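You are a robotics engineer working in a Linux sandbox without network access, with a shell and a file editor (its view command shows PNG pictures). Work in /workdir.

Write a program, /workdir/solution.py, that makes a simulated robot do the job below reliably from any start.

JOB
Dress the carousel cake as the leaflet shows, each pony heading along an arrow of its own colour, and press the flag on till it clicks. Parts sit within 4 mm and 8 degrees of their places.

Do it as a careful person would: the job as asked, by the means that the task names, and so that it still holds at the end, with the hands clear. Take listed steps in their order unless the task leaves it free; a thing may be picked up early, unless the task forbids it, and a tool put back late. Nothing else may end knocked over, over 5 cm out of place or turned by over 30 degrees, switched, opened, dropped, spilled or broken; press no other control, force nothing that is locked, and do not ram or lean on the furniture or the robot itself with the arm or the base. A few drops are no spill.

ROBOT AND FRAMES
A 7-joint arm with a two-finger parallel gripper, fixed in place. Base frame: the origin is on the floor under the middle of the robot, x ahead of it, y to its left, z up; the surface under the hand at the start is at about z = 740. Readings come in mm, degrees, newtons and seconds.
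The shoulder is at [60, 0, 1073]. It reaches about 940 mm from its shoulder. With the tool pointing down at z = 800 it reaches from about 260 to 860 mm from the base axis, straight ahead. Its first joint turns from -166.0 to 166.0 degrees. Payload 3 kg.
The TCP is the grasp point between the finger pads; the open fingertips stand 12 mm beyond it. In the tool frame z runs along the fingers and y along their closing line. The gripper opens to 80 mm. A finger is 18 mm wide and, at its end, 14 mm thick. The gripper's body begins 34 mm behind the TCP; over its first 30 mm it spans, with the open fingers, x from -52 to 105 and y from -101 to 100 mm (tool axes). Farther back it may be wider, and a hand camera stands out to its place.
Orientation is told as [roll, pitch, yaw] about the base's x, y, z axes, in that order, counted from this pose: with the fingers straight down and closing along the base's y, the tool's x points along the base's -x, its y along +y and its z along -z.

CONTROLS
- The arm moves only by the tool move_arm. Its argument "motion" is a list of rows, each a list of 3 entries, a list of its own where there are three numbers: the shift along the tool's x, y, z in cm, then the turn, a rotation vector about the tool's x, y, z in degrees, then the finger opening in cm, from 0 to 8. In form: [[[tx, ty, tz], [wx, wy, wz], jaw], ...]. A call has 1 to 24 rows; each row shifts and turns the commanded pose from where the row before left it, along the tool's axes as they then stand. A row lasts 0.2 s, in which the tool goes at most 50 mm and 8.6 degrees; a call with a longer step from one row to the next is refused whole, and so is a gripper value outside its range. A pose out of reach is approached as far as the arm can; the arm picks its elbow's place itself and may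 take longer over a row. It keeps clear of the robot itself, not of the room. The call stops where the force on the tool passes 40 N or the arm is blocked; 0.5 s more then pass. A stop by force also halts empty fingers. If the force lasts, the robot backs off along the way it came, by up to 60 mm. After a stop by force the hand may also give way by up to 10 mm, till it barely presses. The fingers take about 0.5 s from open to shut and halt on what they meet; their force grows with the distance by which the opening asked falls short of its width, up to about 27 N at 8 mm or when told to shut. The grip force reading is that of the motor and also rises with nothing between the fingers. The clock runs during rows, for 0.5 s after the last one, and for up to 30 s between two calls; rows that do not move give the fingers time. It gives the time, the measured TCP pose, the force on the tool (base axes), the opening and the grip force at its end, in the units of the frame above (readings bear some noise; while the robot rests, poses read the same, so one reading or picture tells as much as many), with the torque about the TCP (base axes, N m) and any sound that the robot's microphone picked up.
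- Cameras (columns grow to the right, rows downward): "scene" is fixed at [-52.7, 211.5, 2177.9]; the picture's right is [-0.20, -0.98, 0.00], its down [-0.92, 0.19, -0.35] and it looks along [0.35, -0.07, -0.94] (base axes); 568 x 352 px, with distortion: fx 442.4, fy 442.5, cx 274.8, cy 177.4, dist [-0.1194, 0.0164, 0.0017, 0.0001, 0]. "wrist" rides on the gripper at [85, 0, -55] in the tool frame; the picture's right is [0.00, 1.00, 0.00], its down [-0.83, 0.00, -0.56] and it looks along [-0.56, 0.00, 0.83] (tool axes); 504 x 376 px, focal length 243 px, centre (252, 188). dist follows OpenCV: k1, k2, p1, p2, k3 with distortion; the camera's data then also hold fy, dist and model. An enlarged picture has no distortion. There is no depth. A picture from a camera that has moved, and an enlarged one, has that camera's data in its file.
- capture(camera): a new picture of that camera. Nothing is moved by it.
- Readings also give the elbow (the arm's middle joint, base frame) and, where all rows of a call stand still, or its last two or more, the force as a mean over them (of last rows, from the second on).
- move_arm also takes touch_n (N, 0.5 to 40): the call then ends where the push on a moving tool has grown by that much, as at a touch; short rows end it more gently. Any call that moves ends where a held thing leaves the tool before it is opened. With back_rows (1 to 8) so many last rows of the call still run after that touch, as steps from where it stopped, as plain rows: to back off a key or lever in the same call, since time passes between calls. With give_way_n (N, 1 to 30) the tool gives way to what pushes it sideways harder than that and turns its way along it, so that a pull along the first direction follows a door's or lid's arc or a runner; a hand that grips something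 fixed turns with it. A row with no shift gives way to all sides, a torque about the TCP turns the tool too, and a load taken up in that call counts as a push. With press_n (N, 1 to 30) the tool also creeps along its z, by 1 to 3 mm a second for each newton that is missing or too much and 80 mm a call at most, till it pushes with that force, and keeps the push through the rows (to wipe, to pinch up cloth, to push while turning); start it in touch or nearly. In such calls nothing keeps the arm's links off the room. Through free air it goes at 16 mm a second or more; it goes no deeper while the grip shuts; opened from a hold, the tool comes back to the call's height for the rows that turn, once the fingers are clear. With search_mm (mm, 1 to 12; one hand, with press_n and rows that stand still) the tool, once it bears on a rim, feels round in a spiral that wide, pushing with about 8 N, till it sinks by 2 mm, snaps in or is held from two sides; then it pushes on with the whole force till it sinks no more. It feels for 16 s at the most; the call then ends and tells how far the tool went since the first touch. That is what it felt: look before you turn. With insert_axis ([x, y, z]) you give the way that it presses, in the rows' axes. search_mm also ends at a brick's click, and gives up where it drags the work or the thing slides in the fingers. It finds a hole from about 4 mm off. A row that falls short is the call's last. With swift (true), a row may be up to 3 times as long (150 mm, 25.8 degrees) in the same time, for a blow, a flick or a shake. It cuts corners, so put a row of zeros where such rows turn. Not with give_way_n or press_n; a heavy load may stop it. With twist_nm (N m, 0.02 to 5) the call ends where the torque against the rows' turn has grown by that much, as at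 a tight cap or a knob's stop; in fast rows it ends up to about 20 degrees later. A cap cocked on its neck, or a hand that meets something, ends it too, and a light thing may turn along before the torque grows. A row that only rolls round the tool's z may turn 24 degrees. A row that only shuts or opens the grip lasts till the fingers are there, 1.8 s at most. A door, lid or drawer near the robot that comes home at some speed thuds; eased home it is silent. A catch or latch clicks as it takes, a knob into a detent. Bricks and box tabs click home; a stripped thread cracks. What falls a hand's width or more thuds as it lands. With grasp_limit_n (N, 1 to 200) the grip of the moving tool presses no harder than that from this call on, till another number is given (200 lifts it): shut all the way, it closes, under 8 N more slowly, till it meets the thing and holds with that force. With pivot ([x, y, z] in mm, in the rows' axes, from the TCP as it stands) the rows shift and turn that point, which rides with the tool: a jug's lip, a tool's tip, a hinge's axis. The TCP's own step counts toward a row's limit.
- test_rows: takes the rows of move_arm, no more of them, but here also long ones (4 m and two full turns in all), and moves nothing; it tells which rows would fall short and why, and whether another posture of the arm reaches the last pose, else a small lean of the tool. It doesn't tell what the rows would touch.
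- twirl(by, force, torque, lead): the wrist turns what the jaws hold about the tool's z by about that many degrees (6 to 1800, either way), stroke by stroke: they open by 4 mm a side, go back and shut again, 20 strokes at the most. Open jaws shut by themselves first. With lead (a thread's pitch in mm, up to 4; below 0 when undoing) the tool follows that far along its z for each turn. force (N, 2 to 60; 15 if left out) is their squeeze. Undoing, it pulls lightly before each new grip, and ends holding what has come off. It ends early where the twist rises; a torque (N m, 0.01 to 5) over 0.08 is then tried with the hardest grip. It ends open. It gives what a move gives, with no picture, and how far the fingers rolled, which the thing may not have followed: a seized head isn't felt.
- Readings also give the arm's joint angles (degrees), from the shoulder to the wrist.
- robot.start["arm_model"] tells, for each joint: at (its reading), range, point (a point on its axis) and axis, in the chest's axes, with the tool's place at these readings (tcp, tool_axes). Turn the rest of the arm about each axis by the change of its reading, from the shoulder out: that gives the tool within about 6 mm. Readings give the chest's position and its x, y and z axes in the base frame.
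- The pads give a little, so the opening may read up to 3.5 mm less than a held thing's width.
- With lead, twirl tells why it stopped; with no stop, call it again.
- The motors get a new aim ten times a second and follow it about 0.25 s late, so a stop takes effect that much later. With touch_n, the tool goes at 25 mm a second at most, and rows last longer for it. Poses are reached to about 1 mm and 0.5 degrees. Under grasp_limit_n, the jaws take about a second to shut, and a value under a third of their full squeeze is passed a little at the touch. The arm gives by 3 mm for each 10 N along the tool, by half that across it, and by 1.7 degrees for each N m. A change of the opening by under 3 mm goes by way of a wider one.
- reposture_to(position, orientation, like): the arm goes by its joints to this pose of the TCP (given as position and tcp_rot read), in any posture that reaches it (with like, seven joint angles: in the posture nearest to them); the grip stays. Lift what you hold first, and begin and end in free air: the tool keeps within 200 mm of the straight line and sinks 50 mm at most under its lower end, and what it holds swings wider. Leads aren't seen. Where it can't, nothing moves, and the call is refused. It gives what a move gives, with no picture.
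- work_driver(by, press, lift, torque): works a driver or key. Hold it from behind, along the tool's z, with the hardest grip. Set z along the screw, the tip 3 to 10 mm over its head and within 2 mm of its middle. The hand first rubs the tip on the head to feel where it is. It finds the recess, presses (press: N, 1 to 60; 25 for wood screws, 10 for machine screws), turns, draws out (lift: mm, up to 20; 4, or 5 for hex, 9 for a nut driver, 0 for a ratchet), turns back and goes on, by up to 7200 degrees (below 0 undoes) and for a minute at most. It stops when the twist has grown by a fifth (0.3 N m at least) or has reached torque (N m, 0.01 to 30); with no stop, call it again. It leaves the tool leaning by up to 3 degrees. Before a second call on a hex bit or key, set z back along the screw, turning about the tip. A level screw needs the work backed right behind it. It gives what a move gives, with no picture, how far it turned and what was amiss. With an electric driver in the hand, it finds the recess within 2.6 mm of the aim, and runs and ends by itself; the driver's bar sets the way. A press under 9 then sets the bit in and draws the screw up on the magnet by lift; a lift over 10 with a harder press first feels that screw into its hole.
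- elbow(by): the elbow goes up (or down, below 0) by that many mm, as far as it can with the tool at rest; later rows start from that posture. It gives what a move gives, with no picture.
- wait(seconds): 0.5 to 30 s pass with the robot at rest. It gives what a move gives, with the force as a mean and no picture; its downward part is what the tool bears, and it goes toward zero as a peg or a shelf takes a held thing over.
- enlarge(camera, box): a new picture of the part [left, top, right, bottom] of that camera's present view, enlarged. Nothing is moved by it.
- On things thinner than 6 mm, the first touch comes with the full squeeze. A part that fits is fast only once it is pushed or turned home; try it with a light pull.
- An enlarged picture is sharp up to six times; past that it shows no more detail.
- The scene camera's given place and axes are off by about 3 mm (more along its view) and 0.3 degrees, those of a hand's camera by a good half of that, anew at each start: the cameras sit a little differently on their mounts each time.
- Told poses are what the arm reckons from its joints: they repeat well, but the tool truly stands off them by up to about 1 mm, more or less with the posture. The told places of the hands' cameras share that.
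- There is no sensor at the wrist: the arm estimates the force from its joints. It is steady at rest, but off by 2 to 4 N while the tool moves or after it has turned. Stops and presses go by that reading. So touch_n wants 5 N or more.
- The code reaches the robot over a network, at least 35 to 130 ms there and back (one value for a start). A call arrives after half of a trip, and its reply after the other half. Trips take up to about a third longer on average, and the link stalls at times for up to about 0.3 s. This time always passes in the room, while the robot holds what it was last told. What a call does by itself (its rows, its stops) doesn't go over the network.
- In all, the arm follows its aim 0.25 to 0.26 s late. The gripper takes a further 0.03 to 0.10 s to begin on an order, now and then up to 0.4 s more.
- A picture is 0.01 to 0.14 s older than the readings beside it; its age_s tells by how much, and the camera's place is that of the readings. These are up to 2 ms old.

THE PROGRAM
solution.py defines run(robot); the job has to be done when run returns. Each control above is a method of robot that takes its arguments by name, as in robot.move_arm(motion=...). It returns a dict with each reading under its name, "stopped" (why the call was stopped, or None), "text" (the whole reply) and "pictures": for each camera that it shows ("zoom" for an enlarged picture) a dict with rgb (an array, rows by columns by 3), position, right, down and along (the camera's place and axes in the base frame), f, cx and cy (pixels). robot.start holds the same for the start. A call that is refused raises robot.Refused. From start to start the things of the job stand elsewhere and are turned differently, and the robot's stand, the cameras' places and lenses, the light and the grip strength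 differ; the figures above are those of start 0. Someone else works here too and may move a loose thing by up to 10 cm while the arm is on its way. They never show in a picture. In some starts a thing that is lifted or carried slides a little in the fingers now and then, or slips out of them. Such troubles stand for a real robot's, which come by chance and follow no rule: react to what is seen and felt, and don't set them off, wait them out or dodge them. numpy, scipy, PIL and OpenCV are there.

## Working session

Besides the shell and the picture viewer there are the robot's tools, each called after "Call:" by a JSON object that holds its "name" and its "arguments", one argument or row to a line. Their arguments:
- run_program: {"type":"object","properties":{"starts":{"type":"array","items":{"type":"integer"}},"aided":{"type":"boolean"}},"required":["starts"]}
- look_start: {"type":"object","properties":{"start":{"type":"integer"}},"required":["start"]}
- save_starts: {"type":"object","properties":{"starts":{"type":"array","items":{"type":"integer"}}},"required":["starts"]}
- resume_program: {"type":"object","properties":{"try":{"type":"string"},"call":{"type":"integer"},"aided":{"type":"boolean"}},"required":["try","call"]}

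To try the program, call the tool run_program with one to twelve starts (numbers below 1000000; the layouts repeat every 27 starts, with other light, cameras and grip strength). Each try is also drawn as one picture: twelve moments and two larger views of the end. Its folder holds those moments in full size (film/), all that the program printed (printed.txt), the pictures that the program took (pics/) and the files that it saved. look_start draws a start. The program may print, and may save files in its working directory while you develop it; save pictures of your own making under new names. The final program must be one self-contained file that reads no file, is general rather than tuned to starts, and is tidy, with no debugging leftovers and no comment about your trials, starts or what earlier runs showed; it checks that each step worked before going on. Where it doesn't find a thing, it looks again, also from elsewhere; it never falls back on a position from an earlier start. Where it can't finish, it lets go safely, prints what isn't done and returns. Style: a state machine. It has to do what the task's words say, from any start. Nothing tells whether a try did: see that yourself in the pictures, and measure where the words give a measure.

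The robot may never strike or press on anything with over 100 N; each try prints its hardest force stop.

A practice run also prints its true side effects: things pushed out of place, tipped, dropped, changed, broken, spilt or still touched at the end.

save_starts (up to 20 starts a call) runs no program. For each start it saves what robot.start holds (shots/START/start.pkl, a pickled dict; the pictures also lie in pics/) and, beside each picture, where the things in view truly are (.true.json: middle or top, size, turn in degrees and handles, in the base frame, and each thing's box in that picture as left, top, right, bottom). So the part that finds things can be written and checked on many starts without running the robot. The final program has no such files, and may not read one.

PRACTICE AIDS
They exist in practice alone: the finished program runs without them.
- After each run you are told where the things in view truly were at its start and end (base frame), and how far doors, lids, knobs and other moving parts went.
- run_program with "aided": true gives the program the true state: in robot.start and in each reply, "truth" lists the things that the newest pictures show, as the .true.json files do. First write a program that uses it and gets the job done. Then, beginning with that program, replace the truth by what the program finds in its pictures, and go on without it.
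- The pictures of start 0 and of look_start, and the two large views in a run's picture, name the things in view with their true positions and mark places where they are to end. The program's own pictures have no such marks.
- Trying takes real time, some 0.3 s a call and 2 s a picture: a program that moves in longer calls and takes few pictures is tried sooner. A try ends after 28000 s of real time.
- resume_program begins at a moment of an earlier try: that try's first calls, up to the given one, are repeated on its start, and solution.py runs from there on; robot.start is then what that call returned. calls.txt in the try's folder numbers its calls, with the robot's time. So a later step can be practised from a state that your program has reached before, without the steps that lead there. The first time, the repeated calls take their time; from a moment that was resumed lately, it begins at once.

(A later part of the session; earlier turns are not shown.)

```bash
cd /workdir; cut -c1-220 runs/045_start193/out.txt | grep -v "pic$" | head -230
```

```text
:CHOOSE n1 t600.0
== bead cost 8.4 [ 580. -464.  739.] -> [ 416. -382.  993.] tilt 30 2s
bead:SIGHT_TIP n2 t601.8
     measure_standing tip support 0.74 moved [0.3 0.1 0.2] tilt 0.0 yaw 0.0
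bead:APPROACH n6 t605.8
     measure_standing bead support 0.65 moved [ 0.5  0.6 -0.1] tilt 0.0 yaw 0.0
     measure_standing flag support 0.55 moved [-0.5 -0.8 -0. ] tilt 0.0 yaw -1.8
     measure_standing bead support 0.86 moved [-0.1  0.2 -0.4] tilt 0.0 yaw 0.0
bead:GRASP n12 t611.9
  [14] move t615.4 [580.4, -464.7, 764.4] [0.0, 30.0, 14.9] F[0.5, -0.3, 0.8] op42.1 ['stopped in row 3: the force on the tool changed by as much as was asked; the commanded pose now lies on the ro']
>>> GRASP, bead: the fingers met something
bead:RECOVER n14 t615.4
bead:CHOOSE n15 t617.0
== bead cost 39.2 [ 580. -464.  739.] -> [ 416. -382.  993.] tilt 15 2s
bead:SIGHT_TIP n16 t618.9
     measure_standing tip support 0.76 moved [ 1.9 -1.1  0.6] tilt 0.0 yaw 0.0
bead:APPROACH n21 t626.0
     measure_standing bead support 0.65 moved [1.7 0.2 0. ] tilt 0.0 yaw 0.0
     measure_standing flag support 0.44 moved [ 1.3 -0.5 -0. ] tilt 0.0 yaw -0.5
     measure_standing bead support 0.86 moved [ 1.7 -0.1  0.5] tilt 0.0 yaw 0.0
bead:GRASP n28 t633.8
bead:LIFT n31 t638.3
     measure_held bead support 0.75 moved [-1.3  0.5 -0.6] tilt 0.0 yaw 0.0
bead:CARRY n34 t640.8
bead:AIM n37 t647.6
     measure_held bead support 0.71 moved [-0.8  1.1 -0.1] tilt 0.1 yaw -0.0
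   seat moved [ 1.9 -1.1  0. ] goal moved [ 3.  -2.4  0.7] 0.1
bead:INSERT n39 t648.4
  [40] move t653.6 [418.9, -384.1, 1055.2] [-0.2, -15.0, 135.6] F[-1.3, 0.7, 3.0] op23.8 
  [41] move t654.6 [419.1, -384.5, 1046.7] [-0.2, -15.0, 135.6] F[0.1, 0.7, -2.1] op23.8 
  [42] move t657.5 [420.0, -384.8, 1011.7] [-0.2, -15.0, 135.6] F[2.8, -2.0, 1.4] op23.8 
   ## short 0.6 op 23.8 [('po', 418, -383, 915), ('ca', 419, -383, 958), ('be', 419, -384, 1005)]
bead:RELEASE n43 t657.5
bead:VERIFY n45 t660.4
     measure_standing bead support 0.77 moved [0.2 0.1 0. ] tilt 0.1 yaw -0.0
   ## seated [('po', 417, -382, 915), ('ca', 417, -382, 958), ('be', 417, -382, 1004)]
## OFFSET 3 0
bead:APPROACH n48 t661.6
     measure_standing bead support 0.61 moved [-0.1 -0.4 -0.1] tilt 0.0 yaw 0.0
     measure_standing bead support 0.80 moved [ 0.1 -0.4  0. ] tilt 0.0 yaw 0.0
bead:GRASP n52 t663.5
bead:LIFT n55 t668.1
     measure_held bead support 0.76 moved [-0.8  1.4 -0.5] tilt 0.1 yaw 0.0
bead:CARRY n58 t670.3
bead:AIM n58 t670.3
     measure_held bead support 0.69 moved [-1.   1.3 -0. ] tilt 0.1 yaw -0.0
   seat moved [ 4.1 -2.9  0. ] goal moved [ 3.7 -3.   0.5] 0.1
bead:INSERT n60 t675.3
  [61] move t679.3 [420.7, -385.1, 1055.3] [-0.1, -15.0, 135.1] F[-1.5, -1.0, 0.8] op23.4 
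  [62] move t680.2 [419.6, -385.5, 1045.7] [-0.2, -15.0, 135.1] F[0.4, -0.1, 1.9] op23.4 
  [63] move t682.1 [420.8, -385.0, 1037.8] [-0.1, -15.0, 135.1] F[-0.9, 2.2, -1.2] op22.2 ['stopped in row 6: the force on the tool changed by as much as was asked; the commanded pose now lies on the ro']
  [64] move t684.6 [420.5, -385.3, 1033.3] [-0.1, -14.6, 135.1] F[-0.2, -3.8, 4.4] op22.2 ['stopped in row 10: the force on the tool changed by as much as was asked; the commanded pose now lies on the r']
   ## short 22.4 op 22.2 [('po', 417, -382, 915), ('ca', 417, -383, 958), ('be', 421, -385, 1028)]
bead:RELEASE n65 t684.6
bead:VERIFY n67 t687.4
     measure_standing bead support 0.83 moved [-2.7  2.6 -0.2] tilt 1.0 yaw 0.0
   ## seated [('po', 417, -381, 915), ('ca', 416, -381, 958), ('be', 417, -382, 1004)]
## OFFSET -3 0
bead:APPROACH n70 t688.4
     measure_standing bead support 0.60 moved [-1.1  1.1 -0.2] tilt 0.0 yaw 0.0
     measure_standing bead support 0.80 moved [-0.9  0.6  0.4] tilt 0.0 yaw 0.0
bead:GRASP n74 t690.2
bead:LIFT n77 t694.5
     measure_held bead support 0.70 moved [-0.8  1.3 -0.6] tilt 0.0 yaw 0.0
bead:CARRY n80 t696.6
bead:AIM n81 t699.6
     measure_held bead support 0.68 moved [-0.9  1.2 -0.6] tilt 0.1 yaw 0.0
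   seat moved [0.4 0.7 0. ] goal moved [-0.3  1.1  0.3] 0.2
bead:INSERT n83 t700.4
  [84] move t704.1 [415.0, -380.2, 1054.2] [0.0, -15.3, 135.0] F[-0.3, -1.1, -1.3] op22.2 
  [85] move t705.1 [416.2, -380.8, 1045.7] [0.0, -15.2, 135.0] F[0.8, 0.5, -1.9] op22.2 
  [86] move t708.1 [415.8, -380.8, 1011.6] [0.0, -15.2, 135.0] F[-0.2, 0.8, 0.5] op22.2 
   ## short 0.9 op 22.2 [('po', 417, -381, 915), ('ca', 417, -381, 958), ('be', 417, -381, 1005)]
bead:RELEASE n87 t708.1
bead:VERIFY n89 t710.9
     measure_standing bead support 0.76 moved [ 1.1 -1.  -0.4] tilt 0.2 yaw 0.0
   ## seated [('po', 417, -381, 915), ('ca', 417, -381, 958), ('be', 417, -381, 1004)]
## OFFSET 4 0
bead:APPROACH n92 t712.1
     measure_standing bead support 0.60 moved [-2.2  1.9 -0.2] tilt 0.0 yaw 0.0
     measure_standing bead support 0.80 moved [-1.8  1.9  0.1] tilt 0.0 yaw 0.0
bead:GRASP n96 t713.9
bead:LIFT n99 t718.3
     measure_held bead support 0.74 moved [-0.7  1.1 -0.4] tilt 0.0 yaw -0.0
bead:CARRY n102 t720.4
bead:AIM n103 t723.4
     measure_held bead support 0.71 moved [-0.6  1.  -0.6] tilt 0.0 yaw -0.0
   seat moved [ 6.  -4.7  0. ] goal moved [ 4.2 -3.3  0.5] 0.2
bead:INSERT n105 t724.2
  [106] move t727.7 [419.8, -384.9, 1054.7] [0.0, -15.2, 135.0] F[0.7, 0.1, 1.2] op22.2 
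  [107] move t728.7 [420.6, -384.6, 1046.2] [0.0, -15.2, 135.0] F[-0.8, -0.4, -0.2] op22.2 
  [108] move t730.3 [421.4, -385.5, 1042.2] [0.0, -15.0, 135.0] F[0.5, 0.8, 0.7] op22.2 ['stopped in row 5: the force on the tool changed by as much as was asked; the commanded pose now lies on the ro']
  [109] move t731.1 [421.2, -384.7, 1045.4] [0.0, -15.0, 135.0] F[0.9, 0.7, -1.5] op22.2 
>>> The bead stopped 31 mm short of its seat.
  [110] move t732.0 [420.6, -384.7, 1076.2] [0.0, -15.0, 135.0] F[1.0, 1.1, -0.4] op22.2 
   ## short 65.3 op 22.2 [('po', 417, -381, 915), ('ca', 417, -381, 958), ('be', 423, -386, 1070)]
bead:AIM n111 t732.0
     measure_held bead support 0.71 moved [-0.5  1.3 -0.6] tilt 0.1 yaw 0.0
   seat moved [ 6.  -4.7  0. ] goal moved [ 4.2 -3.7  0.5] 0.2
bead:INSERT n113 t732.9
  [114] move t736.8 [420.8, -385.8, 1054.7] [0.0, -15.0, 135.0] F[0.6, 1.3, -0.2] op22.2 
  [115] move t737.7 [420.7, -385.6, 1045.9] [0.0, -15.0, 135.0] F[0.0, -1.3, -0.3] op22.2 
  [116] move t739.3 [421.0, -385.7, 1042.1] [0.0, -14.8, 135.0] F[0.2, 0.4, 0.7] op22.2 ['stopped in row 5: the force on the tool changed by as much as was asked; the commanded pose now lies on the ro']
  [117] move t740.2 [421.1, -386.0, 1045.3] [0.2, -15.3, 135.0] F[-1.6, 0.0, -1.5] op22.2 
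  [118] move t740.9 [422.1, -385.4, 1046.3] [0.2, -15.4, 135.0] F[-0.1, -0.6, -0.1] op22.2 
  [119] move t742.4 [422.7, -385.6, 1042.3] [0.2, -15.4, 135.0] F[0.9, 2.4, 1.3] op22.2 ['stopped in row 5: the force on the tool changed by as much as was asked; the commanded pose now lies on the ro']
  [120] move t743.2 [422.5, -384.4, 1045.2] [0.2, -15.4, 135.0] F[0.1, 2.0, -0.3] op22.2 
  [121] move t743.9 [421.1, -383.5, 1046.3] [0.2, -15.4, 135.0] F[0.7, 0.1, 0.2] op22.2 
  [122] move t745.5 [422.0, -384.2, 1042.2] [0.2, -15.2, 135.0] F[0.3, -0.5, 1.0] op22.2 ['stopped in row 5: the force on the tool changed by as much as was asked; the commanded pose now lies on the ro']
  [123] move t746.2 [421.8, -384.0, 1045.3] [0.2, -15.2, 135.0] F[1.2, 0.8, -0.2] op22.2 
  [124] move t747.0 [418.9, -383.2, 1046.0] [0.2, -15.2, 135.0] F[0.6, -1.0, -0.7] op22.2 
  [125] move t748.6 [419.3, -383.7, 1042.3] [0.2, -15.0, 135.0] F[-0.7, -0.1, 1.9] op22.2 ['stopped in row 5: the force on the tool changed by as much as was asked; the commanded pose now lies on the ro']
  [126] move t749.3 [418.0, -382.9, 1045.1] [0.2, -15.0, 135.0] F[-1.0, 1.1, 1.6] op22.2 
  [127] move t750.1 [418.7, -386.1, 1046.2] [0.2, -15.0, 135.0] F[0.1, -1.3, 0.0] op22.2 
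  [128] move t751.7 [419.6, -386.6, 1042.2] [0.2, -15.0, 135.0] F[-1.4, -1.0, 1.1] op22.2 ['stopped in row 5: the force on the tool changed by as much as was asked; the commanded pose now lies on the ro']
  [129] move t752.4 [418.8, -386.0, 1045.7] [0.2, -14.9, 135.0] F[-1.3, -1.4, -1.4] op22.2 
  [130] move t753.2 [419.3, -387.4, 1045.5] [0.2, -15.0, 135.0] F[0.0, 0.0, 0.0] op22.2 
  [131] move t754.7 [419.9, -388.1, 1042.3] [0.2, -15.0, 135.0] F[-0.1, 0.6, 2.0] op22.2 ['stopped in row 5: the force on the tool changed by as much as was asked; the commanded pose now lies on the ro']
  [132] move t755.5 [418.6, -387.3, 1045.1] [0.2, -15.0, 135.0] F[0.3, 1.3, 0.4] op22.2 
  [133] move t756.3 [422.3, -387.6, 1046.1] [0.2, -15.0, 135.0] F[-0.4, 0.7, -0.7] op22.2 
  [134] move t759.2 [421.6, -387.0, 1011.4] [0.2, -15.0, 135.0] F[0.5, -2.3, 0.7] op22.2 
   ## short 0.5 op 22.2 [('po', 415, -379, 915), ('ca', 414, -379, 958), ('be', 423, -389, 1005)]
bead:RELEASE n135 t759.2
  [136] move t760.9 [421.5, -387.0, 1011.6] [0.0, -15.3, 135.1] F[0.2, -0.9, -0.2] op42.1 ['heard: thud']
bead:VERIFY n137 t762.0
     measure_standing bead support 0.15 moved [-7.8 -3.4  0. ] tilt 2.7 yaw -0.0
     measure_standing bead support 0.19 moved [ 4.8 -4.4  0.1] tilt 2.2 yaw 0.0
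>>> VERIFY, bead: the part does not stand where it was set down
bead:RECOVER n141 t763.2
bead:CHOOSE n141 t763.2
:SURVEY n141 t763.2
   lost [] 24s
:CHOOSE n161 t783.8
== flag cost 11.0 [ 521. -490.  740.] -> [ 187. -521.  751.] tilt 15 6s
flag:APPROACH n162 t789.6
     measure_standing flag support 0.11 moved [-0.6  1.2  0. ] tilt 0.0 yaw -0.4
     measure_standing flag support 0.10 moved [ 7.2 -0.3 -0. ] tilt 0.0 yaw -9.8
>>> APPROACH, flag: the part has been moved
flag:RECOVER n169 t796.7
flag:CHOOSE n169 t796.7
:SURVEY n169 t796.7
   lost ['flag'] 76s
:CHOOSE n227 t870.8
== bead cost 23.7 [ 545. -557.  740.] -> [ 416. -382.  993.] tilt 45 6s
bead:SIGHT_TIP n228 t879.7
     measure_standing tip support 0.42 moved [11.  -0.7 -0. ] tilt 0.0 yaw 0.0
     measure_standing tip support 0.59 moved [-3.3 -0.4  0. ] tilt 0.0 yaw 0.0
bead:APPROACH n234 t884.9
     measure_standing bead support 0.60 moved [-1.4 -0.3 -0.1] tilt 0.0 yaw 0.0
     measure_standing bead support 0.86 moved [-0.2 -0.9 -0.2] tilt 0.0 yaw 0.0
bead:GRASP n240 t890.8
bead:LIFT n243 t895.1
     measure_held bead support 0.82 moved [-0.5 -0.7  0.6] tilt 0.0 yaw 0.0
bead:CARRY n246 t897.7
bead:AIM n249 t904.8
     measure_held bead support 0.76 moved [-0.4 -0.1  0.5] tilt 0.0 yaw 0.0
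   seat moved [-3.3 -0.4  0. ] goal moved [-2.8 -0.2 -1.7] 0.0
bead:INSERT n251 t905.5
  [252] move t909.7 [413.2, -382.1, 1053.3] [0.0, 45.0, 15.4] F[0.0, 0.9, -0.6] op23.4 
  [253] move t910.7 [413.2, -382.0, 1045.0] [0.0, 45.0, 15.4] F[0.4, -0.1, 0.4] op23.4 
  [254] move t912.2 [413.5, -382.5, 1039.2] [0.1, 45.0, 15.4] F[0.9, 0.0, 0.8] op22.2 ['stopped in row 5: the force on the tool changed by as much as was asked; the commanded pose now lies on the ro']
  [255] move t913.0 [413.7, -382.0, 1045.7] [0.0, 45.0, 15.4] F[-0.9, 0.3, 1.1] op22.2 
>>> The bead stopped 30 mm short of its seat.
  [256] move t913.9 [413.2, -382.1, 1076.7] [0.0, 44.9, 15.4] F[-0.5, -1.3, -0.9] op22.2 
   ## short 67.0 op 22.2 [('po', 417, -382, 915), ('ca', 417, -381, 958), ('be', 412, -382, 1070)]
bead:AIM n257 t913.9
     measure_held bead support 0.60 moved [2.4 0.5 0.9] tilt 22.6 yaw -2.2
   seat moved [-3.3 -0.4  0. ] goal moved [-2.8 -0.2 -1.7] 0.0
bead:CARRY n259 t914.8
bead:AIM n261 t919.6
     measure_held bead support 0.62 moved [0.2 0.2 0.7] tilt 0.2 yaw 0.0
   seat moved [-3.3 -0.4  0. ] goal moved [-0.2 -0.1 -0.7] 0.2
bead:INSERT n263 t920.4
  [264] move t925.0 [416.8, -381.2, 1052.0] [-1.6, 67.7, 11.3] F[-1.6, -0.3, -0.4] op22.2 
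  [265] move t926.0 [416.2, -381.7, 1042.9] [-1.6, 67.7, 11.3] F[1.0, -0.2, 0.3] op22.2 
  [266] move t927.3 [416.7, -382.1, 1041.7] [-1.6, 67.7, 11.3] F[-1.5, 0.3, 1.1] op22.2 ['stopped in row 4: the force on the tool changed by as much as was asked; the commanded pose now lies on the ro']
  [267] move t928.1 [416.6, -381.7, 1043.0] [-1.6, 67.7, 11.4] F[-1.0, 0.4, -0.8] op22.2 
  [268] move t928.9 [418.6, -381.2, 1042.5] [-1.6, 67.7, 11.4] F[-0.4, -0.7, 0.7] op22.2 
  [269] move t931.8 [418.5, -381.1, 1009.7] [-1.7, 67.7, 11.2] F[-1.3, 0.1, 2.2] op22.2 
   ## short 1.5 op 22.2 [('po', 416, -382, 915), ('ca', 416, -381, 958), ('be', 415, -382, 1004)]
bead:RELEASE n270 t931.8
bead:VERIFY n272 t934.4
     measure_standing bead support 0.69 moved [ 2.8  0.5 -0. ] tilt 0.3 yaw -0.0
   ## seated [('po', 417, -382, 915), ('ca', 417, -381, 958), ('be', 417, -382, 1004)]
## OFFSET -4 0
bead:APPROACH n275 t935.6
     measure_standing bead support 0.65 moved [ 4.7  1.5 -0.1] tilt 0.0 yaw 0.0
     measure_standing bead support 0.59 moved [4.6 1.3 0.1] tilt 0.0 yaw 0.0
bead:GRASP n279 t937.8
bead:LIFT n282 t942.2
     measure_held bead support 0.76 moved [-1.4 -0.2  0.4] tilt 0.9 yaw -0.0
bead:CARRY n285 t944.3
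bead:AIM n286 t947.8
     measure_held bead support 0.70 moved [-1.  -0.3 -0.8] tilt 0.1 yaw -0.0
   seat moved [-0.5 -0.   0. ] goal moved [4.6 1.3 0.7] 0.2
bead:INSERT n288 t948.5
  [289] move t952.5 [420.6, -380.6, 1055.8] [0.0, 45.1, 15.1] F[0.3, 0.7, 1.3] op22.2 
  [290] move t953.5 [420.9, -380.3, 1047.1] [0.1, 45.1, 15.1] F[0.5, -0.4, 2.0] op22.2 
  [291] move t956.4 [421.1, -380.3, 1012.8] [0.0, 45.1, 15.1] F[-0.2, -1.1, -2.9] op22.2 
   ## short 0.7 op 22.2 [('po', 417, -382, 915), ('ca', 418, -381, 958), ('be', 416, -382, 1006)]
bead:RELEASE n292 t956.4
bead:VERIFY n294 t959.0
     measure_standing bead support 0.66 moved [ 0.4  0.4 -0. ] tilt 0.1 yaw 0.0
   ## seated [('po', 417, -382, 915), ('ca', 418, -381, 958), ('be', 416, -382, 1004)]
## OFFSET 0 4
bead:APPROACH n297 t960.3
     measure_standing bead support 0.60 moved [ 4.2  1.5 -0.1] tilt 0.0 yaw 0.0
     measure_standing bead support 0.58 moved [ 4.2  1.1 -0. ] tilt 0.0 yaw 0.0
bead:GRASP n301 t962.1
bead:LIFT n304 t966.5
     measure_held bead support 0.73 moved [-0.5 -0.2 -0.6] tilt 0.0 yaw -0.0
bead:CARRY n307 t968.6
bead:AIM n308 t971.9
     measure_held bead support 0.71 moved [-0.1  0.1 -0.7] tilt 0.1 yaw 0.0
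   seat moved [-3.1 -4.6  0. ] goal moved [ 1.9 -3.4  0.5] 0.1
bead:INSERT n310 t972.7
  [311] move t976.9 [418.2, -385.1, 1055.5] [0.0, 45.1, 15.1] F[-1.5, 0.9, -0.4] op22.2 
  [312] move t977.9 [418.1, -385.0, 1046.7] [0.1, 45.1, 15.1] F[0.0, -1.9, 0.4] op22.2 
  [313] move t979.4 [418.3, -385.5, 1043.1] [0.0, 45.1, 15.1] F[2.1, 0.0, 0.8] op22.2 ['stopped in row 5: the force on the tool changed by as much as was asked; the commanded pose now lies on the ro']
  [314] move t980.2 [418.0, -385.0, 1046.3] [0.1, 45.1, 15.1] F[1.4, -0.1, -1.1] op22.2 
>>> The bead stopped 31 mm short of its seat.
  [315] move t981.1 [417.6, -385.0, 1077.9] [0.1, 45.1, 15.1] F[0.8, 1.2, -2.3] op22.2 
   ## short 66.1 op 22.2 [('po', 417, -382, 915), ('ca', 418, -381, 958), ('be', 413, -386, 1071)]
bead:AIM n316 t981.1
     measure_held bead support 0.73 moved [-0.1 -0.2 -0.1] tilt 0.8 yaw -0.0
   seat moved [-3.1 -4.6  0. ] goal moved [ 2.  -3.1 -0.3] 0.9
bead:INSERT n318 t982.0
  [319] move t986.1 [418.3, -385.0, 1055.3] [0.0, 45.6, 15.1] F[-0.3, -0.7, 2.2] op22.2 
  [320] move t987.1 [418.4, -385.1, 1046.0] [0.0, 46.1, 15.1] F[-0.1, 0.0, -2.1] op22.2 
  [321] move t988.6 [418.9, -385.6, 1042.7] [0.1, 46.1, 15.1] F[-0.6, 0.5, 1.0] op22.2 ['stopped in row 5: the force on the tool changed by as much as was asked; the commanded pose now lies on the ro']
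```

```bash
cd /workdir; cut -c1-200 runs/045_start193/out.txt | grep -v "pic$" | tail -n +231 | grep -E "##|>>>|measure|seat moved|==" | head -60; cat src/d4_measuring.py; cat src/d2_models.py
```

```text
>>> The bead stopped 31 mm short of its seat.
   ## short 66.3 op 22.2 [('po', 417, -382, 915), ('ca', 418, -381, 958), ('be', 415, -387, 1071)]
     measure_held bead support 0.73 moved [ 0.1 -0.1  0.3] tilt 1.8 yaw -0.0
   seat moved [-3.1 -4.6  0. ] goal moved [ 2.1 -3.  -0.7] 1.9
>>> INSERT, bead: the part does not go into its seat
     measure_held bead support 0.74 moved [-0.   0.1  0.3] tilt 2.0 yaw -0.0
   seat moved [ 0.1  0.3 -0. ] goal moved [ 5.5  1.7 -0.8] 2.1
   ## short -0.1 op 22.2 [('po', 417, -382, 915), ('ca', 418, -382, 958), ('be', 416, -382, 1004)]
     measure_standing bead support 0.67 moved [-0.5 -0.2 -0. ] tilt 0.1 yaw 0.0
   ## seated [('po', 417, -382, 915), ('ca', 418, -381, 958), ('be', 417, -382, 1004)]
## OFFSET 5 0
     measure_standing bead support 0.63 moved [ 6.2  1.8 -0.1] tilt 0.0 yaw 0.0
     measure_standing bead support 0.59 moved [5.9 1.9 0. ] tilt 0.0 yaw 0.0
     measure_held bead support 0.75 moved [-0.1 -0.2 -0.6] tilt 0.0 yaw -0.0
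     measure_held bead support 0.71 moved [-0.2 -0.1 -0.7] tilt 0.1 yaw -0.0
   seat moved [-10.6  -2.8   0. ] goal moved [-4.9 -1.2  0. ] 0.1
   ## short -1.0 op 22.2 [('po', 420, -381, 915), ('ca', 422, -380, 958), ('be', 406, -385, 1004)]
     measure_standing bead support 0.36 moved [ 8.2  2.6 -0.1] tilt 2.7 yaw -0.0
   ## seated [('po', 417, -381, 915), ('ca', 417, -381, 958), ('be', 226, -416, 762)]
## OFFSET -5 0
     measure_standing bead support 0.57 moved [ 6.8  1.9 -0.1] tilt 0.0 yaw 0.0
     measure_standing bead support 0.41 moved [ 6.1  1.4 -0.2] tilt 0.0 yaw 0.0
>>> GRASP, bead: the fingers did not close on the part
>>> Not done: bead, flag.


# ----------------------------------------------------------------------------------------------
# Measuring a thing whose place is roughly known
# ----------------------------------------------------------------------------------------------
# How far each kind may be turned about its own axis unnoticed, and the step in which to search for that.
SPIN_SEARCH = {'cake': (4, 1), 'pole': (0, 1), 'tip': (0, 1), 'stick': (90, 12), 'pony': (4, 2), 'slot': (0, 1),
               'canopy': (15, 1.5), 'bead': (0, 1), 'flag': (18, 3)}
# How far each kind may shift sideways between the pads, the tilts round which to search for it, and its spin.
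PLAY_IN_HAND = {'pole': (6, span(6, 6), 0), 'stick': (6, span(10, 10), 0), 'pony': (9, span(30, 10), 0),
                'canopy': (6, 0, 14), 'bead': (6, span(20, 10), 0), 'flag': (6, span(10, 10), 26)}
SLIDE_EVIDENCE = 0.06


def measure_standing(pictures, kind, frame, reach, blockers=NOTHING, stilt=np.inf):
    """Finds a thing within reach of where it is thought to stand; on a stilt of some length it leans as it shifts."""
    spin, step = SPIN_SEARCH[kind]
    slack = max(0.5, reach / 8)
    shifts = span(reach, 1.6 * slack)
    moves = displacements(shifts, shifts, 0, 0, 0, span(spin, step))
    moves[:, :3, :3] = rotation(np.degrees(np.cross(UP, place_of(moves)) / stilt)) @ moves[:, :3, :3]
    lean = np.degrees(2 / stilt)
    spreads = (2, 2, 0.5, lean, lean, spin / 3)
    return best_of(fitted(pictures, kind, start, spreads, start, blockers, (1.5 + slack, 1.2, 0.8, 0.6))
                   for start in likeliest(pictures, kind, [frame], moves, slack, 4, blockers))


def measure_cake(picture, cake, blockers):
    """Finds the cake, which seems shifted by a few mm from one posture of the arm to another."""
    moves = displacements(span(8, 1), span(8, 1), 0, 0, 0, 0)
    return best_of(fitted([picture], 'cake', start, (2, 2, 0, 0, 0, 0.3), None, blockers)
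                   for start in likeliest([picture], 'cake', [cake], moves, 0.8, 2, blockers))


def measure_tipped(picture, kind, frame, blockers):
    """Finds a pony that may have jammed askew in its slot."""
    moves = displacements(span(5, 1), span(1, 0.5), np.arange(9.0), 0, span(30, 2), 0)
    return best_of(fitted([picture], kind, start, (1, 1, 1, 0.1, 2, 0.5), start, blockers, (1, 0.7, 0.5))
                   for start in likeliest([picture], kind, [frame], moves, 0.4, 4, blockers))


def measure_leaning(picture, kind, frame, blockers):
    """Finds a stick or the pole that leans in its hole."""
    shifts, tilts = span(1.5, 1.5), span(6, 100 / SHAPES[kind][-1, 2])
    starts = [frame @ upright((0, 0, 0), spin) for spin in range(0, SYMMETRY[kind], 15)]
    spreads = (1, 1, 0.5, 1, 1, SPIN_SEARCH[kind][0] / 6)
    return best_of(fitted([picture], kind, start, spreads, start, blockers, (2, 1.2, 0.8, 0.6)) for start in likeliest(
        [picture], kind, starts, displacements(shifts, shifts, 0, tilts, tilts, 0), 0.8, 6, blockers))


def between_pads(tool, kind, frame):
    """Whether the pads would have a hold on a part in this frame."""
    local = placed(inverse(tool) @ frame, SHAPES[kind])
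    return (np.abs(local[:, (0, 2)] - (0, 3)) < 9 + local[:, 3:]).all(1).any()


def mast_hides_pennant(held):
    """Whether the pennant of a flag, given in the tool's frame, points straight away from the camera."""
    return held[0, 0] < 0 and abs(held[1, 0]) < 0.18


def measure_held(picture, kind, frame):
    """Finds the part between the fingers, where it may have slid and tipped in the plane of the pads."""
    axis = frame[:3, 2]
    across = unit(np.cross(picture.tool[:3, 1], axis))
    pivot = inverse(frame) @ pose(place_of(frame), np.column_stack([across, np.cross(axis, across), axis]))
    pivot = pivot @ pose(place_of(inverse(frame @ pivot) @ picture.tool) * (kind == 'pony', 0, 1))
    sway, tilts, spin = PLAY_IN_HAND[kind]
    if kind == 'flag' and mast_hides_pennant(inverse(picture.tool) @ frame):
        spin = 0

    def moves(*ranges):
        return pivot @ displacements(*ranges) @ inverse(pivot)

    def settled(guess, count, spreads, *ranges):
        return best_of(fitted([picture], kind, start, spreads, start @ pivot, reaches=(0.9, 0.6, 0.4))
                       for start in likeliest([picture], kind, [guess], moves(*ranges), 0.3, count))

    still = settled(frame, 4, (0.5, 1, 0.4, 0.5, 0.15, 1),
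                    span(1.6, 0.4), span(2.4, 0.3), span(1, 0.5), 0, 0, span(spin, 2))
    guesses = [still.frame]
    for start in still.frame @ moves(0, 0, (-26, -14, -2), 0, tilts, 0):
        guesses += likeliest([picture], kind, [start],
                             moves(span(sway, 1), span(1, 1), span(6, 1.2), 0, span(5.2, 1.7), 0), 0.6, 2)
    fine = (span(1.2, 0.4), span(0.8, 0.4), span(1.5, 0.5), 0, span(2, 1), span(spin / 2, 2))

    def best_held(frames):
        return best_of(settled(guess, 1, (1.5, 1, 1.5, 0.5, 2, 2), *fine)
                       for guess in frames if between_pads(picture.tool, kind, guess))

    slid = best_held(guesses)
    sight = unit(placed(slid.frame, SHAPES[kind])[:, :3].mean(0) - picture.eye)
    slid = best_of([slid, best_held(shifted(slid.frame, sight * depth) for depth in (-8, -4, 4, 8))])
    return slid if slid.support > still.support + SLIDE_EVIDENCE else still


def calibrated(pictures, cake):
    """Fits the cake's frame and the hand camera's mounting to views from several sides; returns the frame."""
    mounting, values = pictures[0].mounting, np.zeros(10)
    spreads = np.array([5, 5, 0.6, 3, 1, 1, 2.5, 0.12, 0.12, 0.12])

    def moved(by):
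        return cake @ upright(by[:3], by[3])

    def misses(by):
        return np.concatenate([outline.misses(moved(by), outline.picture.told @ displacement(by[4:]))
                               for outline in outlines])

    mounting[:] = np.eye(4)
    outlines, moves = [], displacements(span(16, 2), span(16, 2), span(6, 6), 0, 0, span(2, 2))
    for picture in pictures:
        alone = best_of(fitted([picture], 'cake', start, (3, 3, 4, 0.3, 0.3, 1), reaches=(3, 2, 1.2, 0.8))
                        for start in likeliest([picture], 'cake', [cake], moves, 1.2, 3))
        outlines.append(Outline(picture, 'cake', alone.frame).search(2))
    weights = 0.1 * np.concatenate([outline.strength for outline in outlines])
    for tolerance in (16, 8, 4, 2, 1, 0.7):
        values = settle(misses, weights * tolerance ** 2, values, spreads, tolerance)
    mounting[:] = displacement(values[4:])
    return moved(values)


# ----------------------------------------------------------------------------------------------
# What the things look like: the edges that each shows to an eye, in the thing's own frame
# ----------------------------------------------------------------------------------------------
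def ring(radius, height, spacing=1.5):
    """Points on a level circle, with its direction at each."""
    points = circle(radius, height, int(6.3 * radius / spacing))
    return points, unit(np.cross(UP, points))


def joined(edges):
    return tuple(np.vstack(column) for column in zip(*edges))


class Marks:
    """Edges that lie on a surface."""

    def __init__(self, *edges):
        self.lines = joined(edges)

    def edges(self, eye):
        return self.lines

    def holds(self, points):
        return np.zeros(points.shape[:-1], bool)


class Turned:
    """A solid turned about z; the profile lists (radius, height) from the bottom up."""

    def __init__(self, profile, spacing=1.5):
        self.profile = np.array(profile, float)
        samples, directions = along_outline(self.profile, spacing, closed=False)
        steep = directions[:, 1] > 0.05
        self.samples, self.normals = samples[steep], directions[steep, ::-1] * [1, -1]

    def edges(self, eye):
        (radius, height), (outward, upward) = self.samples.T, self.normals.T
        cosine = (radius - upward / outward * (eye[2] - height)) / max(np.hypot(*eye[:2]), 1e-6)
        edges = []
        for side in (-1, 1):
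            level = heading(bearing(eye) + side * np.degrees(np.arccos(np.clip(cosine, -1, 1))))
            points = level * radius[:, None] + np.outer(height, UP)
            directions = unit(np.cross(level * outward[:, None] + np.outer(upward, UP), eye - points))
            edges.append((points[np.abs(cosine) < 1], directions[np.abs(cosine) < 1]))
        return joined(edges)

    def holds(self, points):
        radius = np.interp(points[..., 2], self.profile[:, 1], self.profile[:, 0], left=0, right=0)
        return np.hypot(points[..., 0], points[..., 1]) < radius - 0.3


class Ball:
    """A ball on the z axis, cut off above and below at a distance from its middle."""

    def __init__(self, radius, height, cut=np.inf):
        self.radius, self.middle, self.cut = radius, UP * height, cut
        self.rims = [ring(np.sqrt(radius ** 2 - cut ** 2), side * cut, 0.7) for side in (-1, 1) if cut < radius]

    def edges(self, eye):
        sight = eye - self.middle
        sine = self.radius / np.linalg.norm(sight)
        across = unit(np.cross(sight, [0.01, 1, 0]))
        axes = np.array([across, np.cross(unit(sight), across), unit(sight)])
        points, directions = (rows @ axes for rows in ring(self.radius * np.sqrt(1 - sine ** 2), self.radius * sine, 1))
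        whole = np.abs(points[:, 2]) < self.cut
        edges = [(points[whole] + self.middle, directions[whole])]
        for points, directions in self.rims:
            flat_faces_eye, ball_faces_eye = (points * (sight - points))[:, 2] > 0, points @ sight > self.radius ** 2
            outermost = flat_faces_eye != ball_faces_eye
            edges.append((points[outermost] + self.middle, directions[outermost]))
        return joined(edges)

    def holds(self, points):
        offsets = points - self.middle
        return (np.linalg.norm(offsets, axis=-1) < self.radius - 0.3) & (np.abs(offsets[..., 2]) < self.cut - 0.1)


class Plate:
    """An outline in the x-z plane, given a thickness along y."""

    def __init__(self, outline, thickness, spacing=1.5):
        self.outline, self.half = np.array(outline, float), thickness / 2
        points, directions = along_outline(self.outline, spacing)
        self.faces = [(in_xz(points, y), in_xz(directions)) for y in (-self.half, self.half)]
        self.across = np.linspace(0.35 - self.half, self.half - 0.35, int(thickness / 0.55))
        self.sides = np.diff(self.outline @ [1, 1j], append=self.outline[0] @ [1, 1j])
        self.origin = self.outline.min(0) - 1
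        mask = np.zeros(((self.outline.max(0) + 1 - self.origin) * 8).astype(int)[::-1], np.uint8)
        cv2.fillPoly(mask, [((self.outline - self.origin) * 8).astype(np.int32)], 1)
        self.mask = ndimage.binary_erosion(mask, iterations=2).T

    def edges(self, eye):
        facing = (((eye[::2] - self.outline) @ [1, 1j]) / self.sides).imag > 0
        sharp = np.abs(np.angle(self.sides / np.roll(self.sides, 1), deg=True)) > 25
        corners = self.outline[sharp | (facing != np.roll(facing, 1))]
        return joined(self.faces + [(in_xz(corners, y), np.tile([0, 1.0, 0], (len(corners), 1))) for y in self.across])

    def holds(self, points):
        cells = np.clip((points[..., ::2] - self.origin) * 8, 0, np.array(self.mask.shape) - 1).astype(int)
        return self.mask[cells[..., 0], cells[..., 1]] & (np.abs(points[..., 1]) < self.half - 0.1)


def visible_edges(pieces, eye):
    """The edges of the pieces that none of them hides from the eye."""
    points, directions = joined([piece.edges(eye) for piece in pieces])
    ray = points[:, None] + unit(eye - points)[:, None] * (0.5 * np.arange(28) ** 1.6)[:, None]
    hidden = np.any([piece.holds(ray).any(1) for piece in pieces], 0)
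    return points[~hidden], directions[~hidden]


ARROW = np.array([(-20, -8.5), (13.9, -8.5), (13.9, -13), (27.5, 0), (13.9, 13), (13.9, 8.5), (-20, 8.5)])


def on_icing(outline, index):
    """An outline given along an arrow, in the cake's frame."""
    arrow = upright(heading(60.0 * index) * RING_RADIUS + UP * CAKE_HEIGHT, 60 * index + 90)
    return transform(arrow, np.pad(outline, ((0, 0), (0, 1))))


def icing_marks():
    edges = [ring(12.1, CAKE_HEIGHT, 2.5)]
    for index in range(6):
        points, directions = ring(9.2, CAKE_HEIGHT, 2.5)
        edges += [(points + heading(60.0 * index + 30) * RING_RADIUS, directions),
                  along_outline(on_icing(ARROW, index), 2.5)]
    return Marks(*edges)


def spiral(start):
    """One edge of a red stripe on a candy stick."""
    heights = np.arange(4.0, 132, 1.5)
    outward = heading((heights - start) * 360 / STRIPE_LEAD)
    return outward * 4.92 + np.outer(heights, UP), unit(np.cross(UP, outward) * 31 / STRIPE_LEAD + UP)


def on_roof(angles, radii):
    """Points on the canopy's cone."""
    return heading(angles) * radii[..., None] + UP * (49.8 - (radii[..., None] - 12.9) * 0.455)


STRIPE_LEAD = 41.5
PONY_ICING = [
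    (-15.8, 19), (-10.9, 19), (-10, 29.5), (-2, 27.7), (6.8, 28.5), (8, 19), (12.9, 19), (12, 29.9), (15.2, 35.2),
    (16.3, 43.8), (21.9, 40.9), (24, 42.4), (24, 45.3), (17.1, 54.2), (16.5, 58), (14.3, 55.6), (9.5, 54.7),
    (5.8, 49.4), (3, 40.9), (-6.2, 40.75), (-13, 42.55), (-17, 41.1), (-21.1, 43.1), (-24.1, 39.2), (-24.1, 29.9),
    (-22.5, 30.3), (-21.2, 38), (-16.9, 34.3), (-15.1, 28)]
SADDLE = [(-11.5, 40.2), (-10.5, 36.6), (-7.7, 33.8), (-4, 32.9), (-0.3, 33.8), (2.5, 36.6), (3.5, 40.2)]
MANE = [(2.9, 42), (3.9, 40.4), (5.7, 41), (8.5, 48), (12.4, 52.8), (11.9, 54.6), (9.9, 54.7), (5.5, 49.4)]
LOOKS = {
    'board': [Marks(along_outline(CORNERS[[0, 2, 6, 4]] * (*BOARD_HALF, 0), 12))],
    'cake': [icing_marks()],
    'pole': [Turned([(6.5, 0), (7.9, 1.5), (7.9, 161.8), (3.95, 161.81), (3.95, 218.8), (2.5, 221.8)], 2.5),
             Marks(ring(7.9, 1.5, 0.5), ring(7.9, 161.8, 0.7), ring(3.95, 161.8, 0.7), ring(2.5, 221.8, 0.5))],
    'tip': [Turned([(3.95, -11), (3.95, -3), (2.5, 0)], 0.3), Marks(ring(2.5, 0, 0.4))],
    'stick': [Turned([(3.4, 0), (4.92, 1.5), (4.92, 132.3), (3.5, 135.3)], 2.5),
              Marks(ring(4.92, 1.5, 0.4), ring(3.5, 135.3, 0.3),
                    *[spiral(start + turn * STRIPE_LEAD) for start in (15.1, 22.5) for turn in (0, 0.5)])],
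    'pony': [Plate(PONY_OUTLINE, 6.44, 2.5), Plate(PONY_ICING, 7.9, 2.5), Plate(SADDLE, 8.8), Plate(MANE, 8.8)],
    'slot': [Marks(along_outline(CORNERS[[0, 2, 6, 4]] * (13.5, 4.4, 0) + UP * RACK_HEIGHT, 1))],
    'canopy': [Turned([(90.85, 14.3), (12.9, 49.8), (12.9, 71.7)]),
               Marks(ring(90.85, 14.3, 5), ring(12.9, 49.8), ring(12.9, 71.7), ring(5.1, 71.7, 1),
                     *[along_outline(on_roof(np.full(2, angle), np.array([16, 90])), 5, closed=False)
                       for angle in np.arange(0.0, 360, 30)])],
    'bead': [Ball(12.45, 9.85, 10), Marks(ring(5.1, -0.15, 0.7), ring(5.1, 19.85, 0.7))],
    'flag': [Turned([(7.9, 0), (7.9, 21), (1.95, 24.5), (1.95, 62)]), Ball(3.4, 64.3),
             Marks(ring(7.9, 0, 1), ring(7.9, 21, 1)), Plate([(2, 37.2), (37.9, 48.5), (2, 60.2)], 1.3)],
}
```

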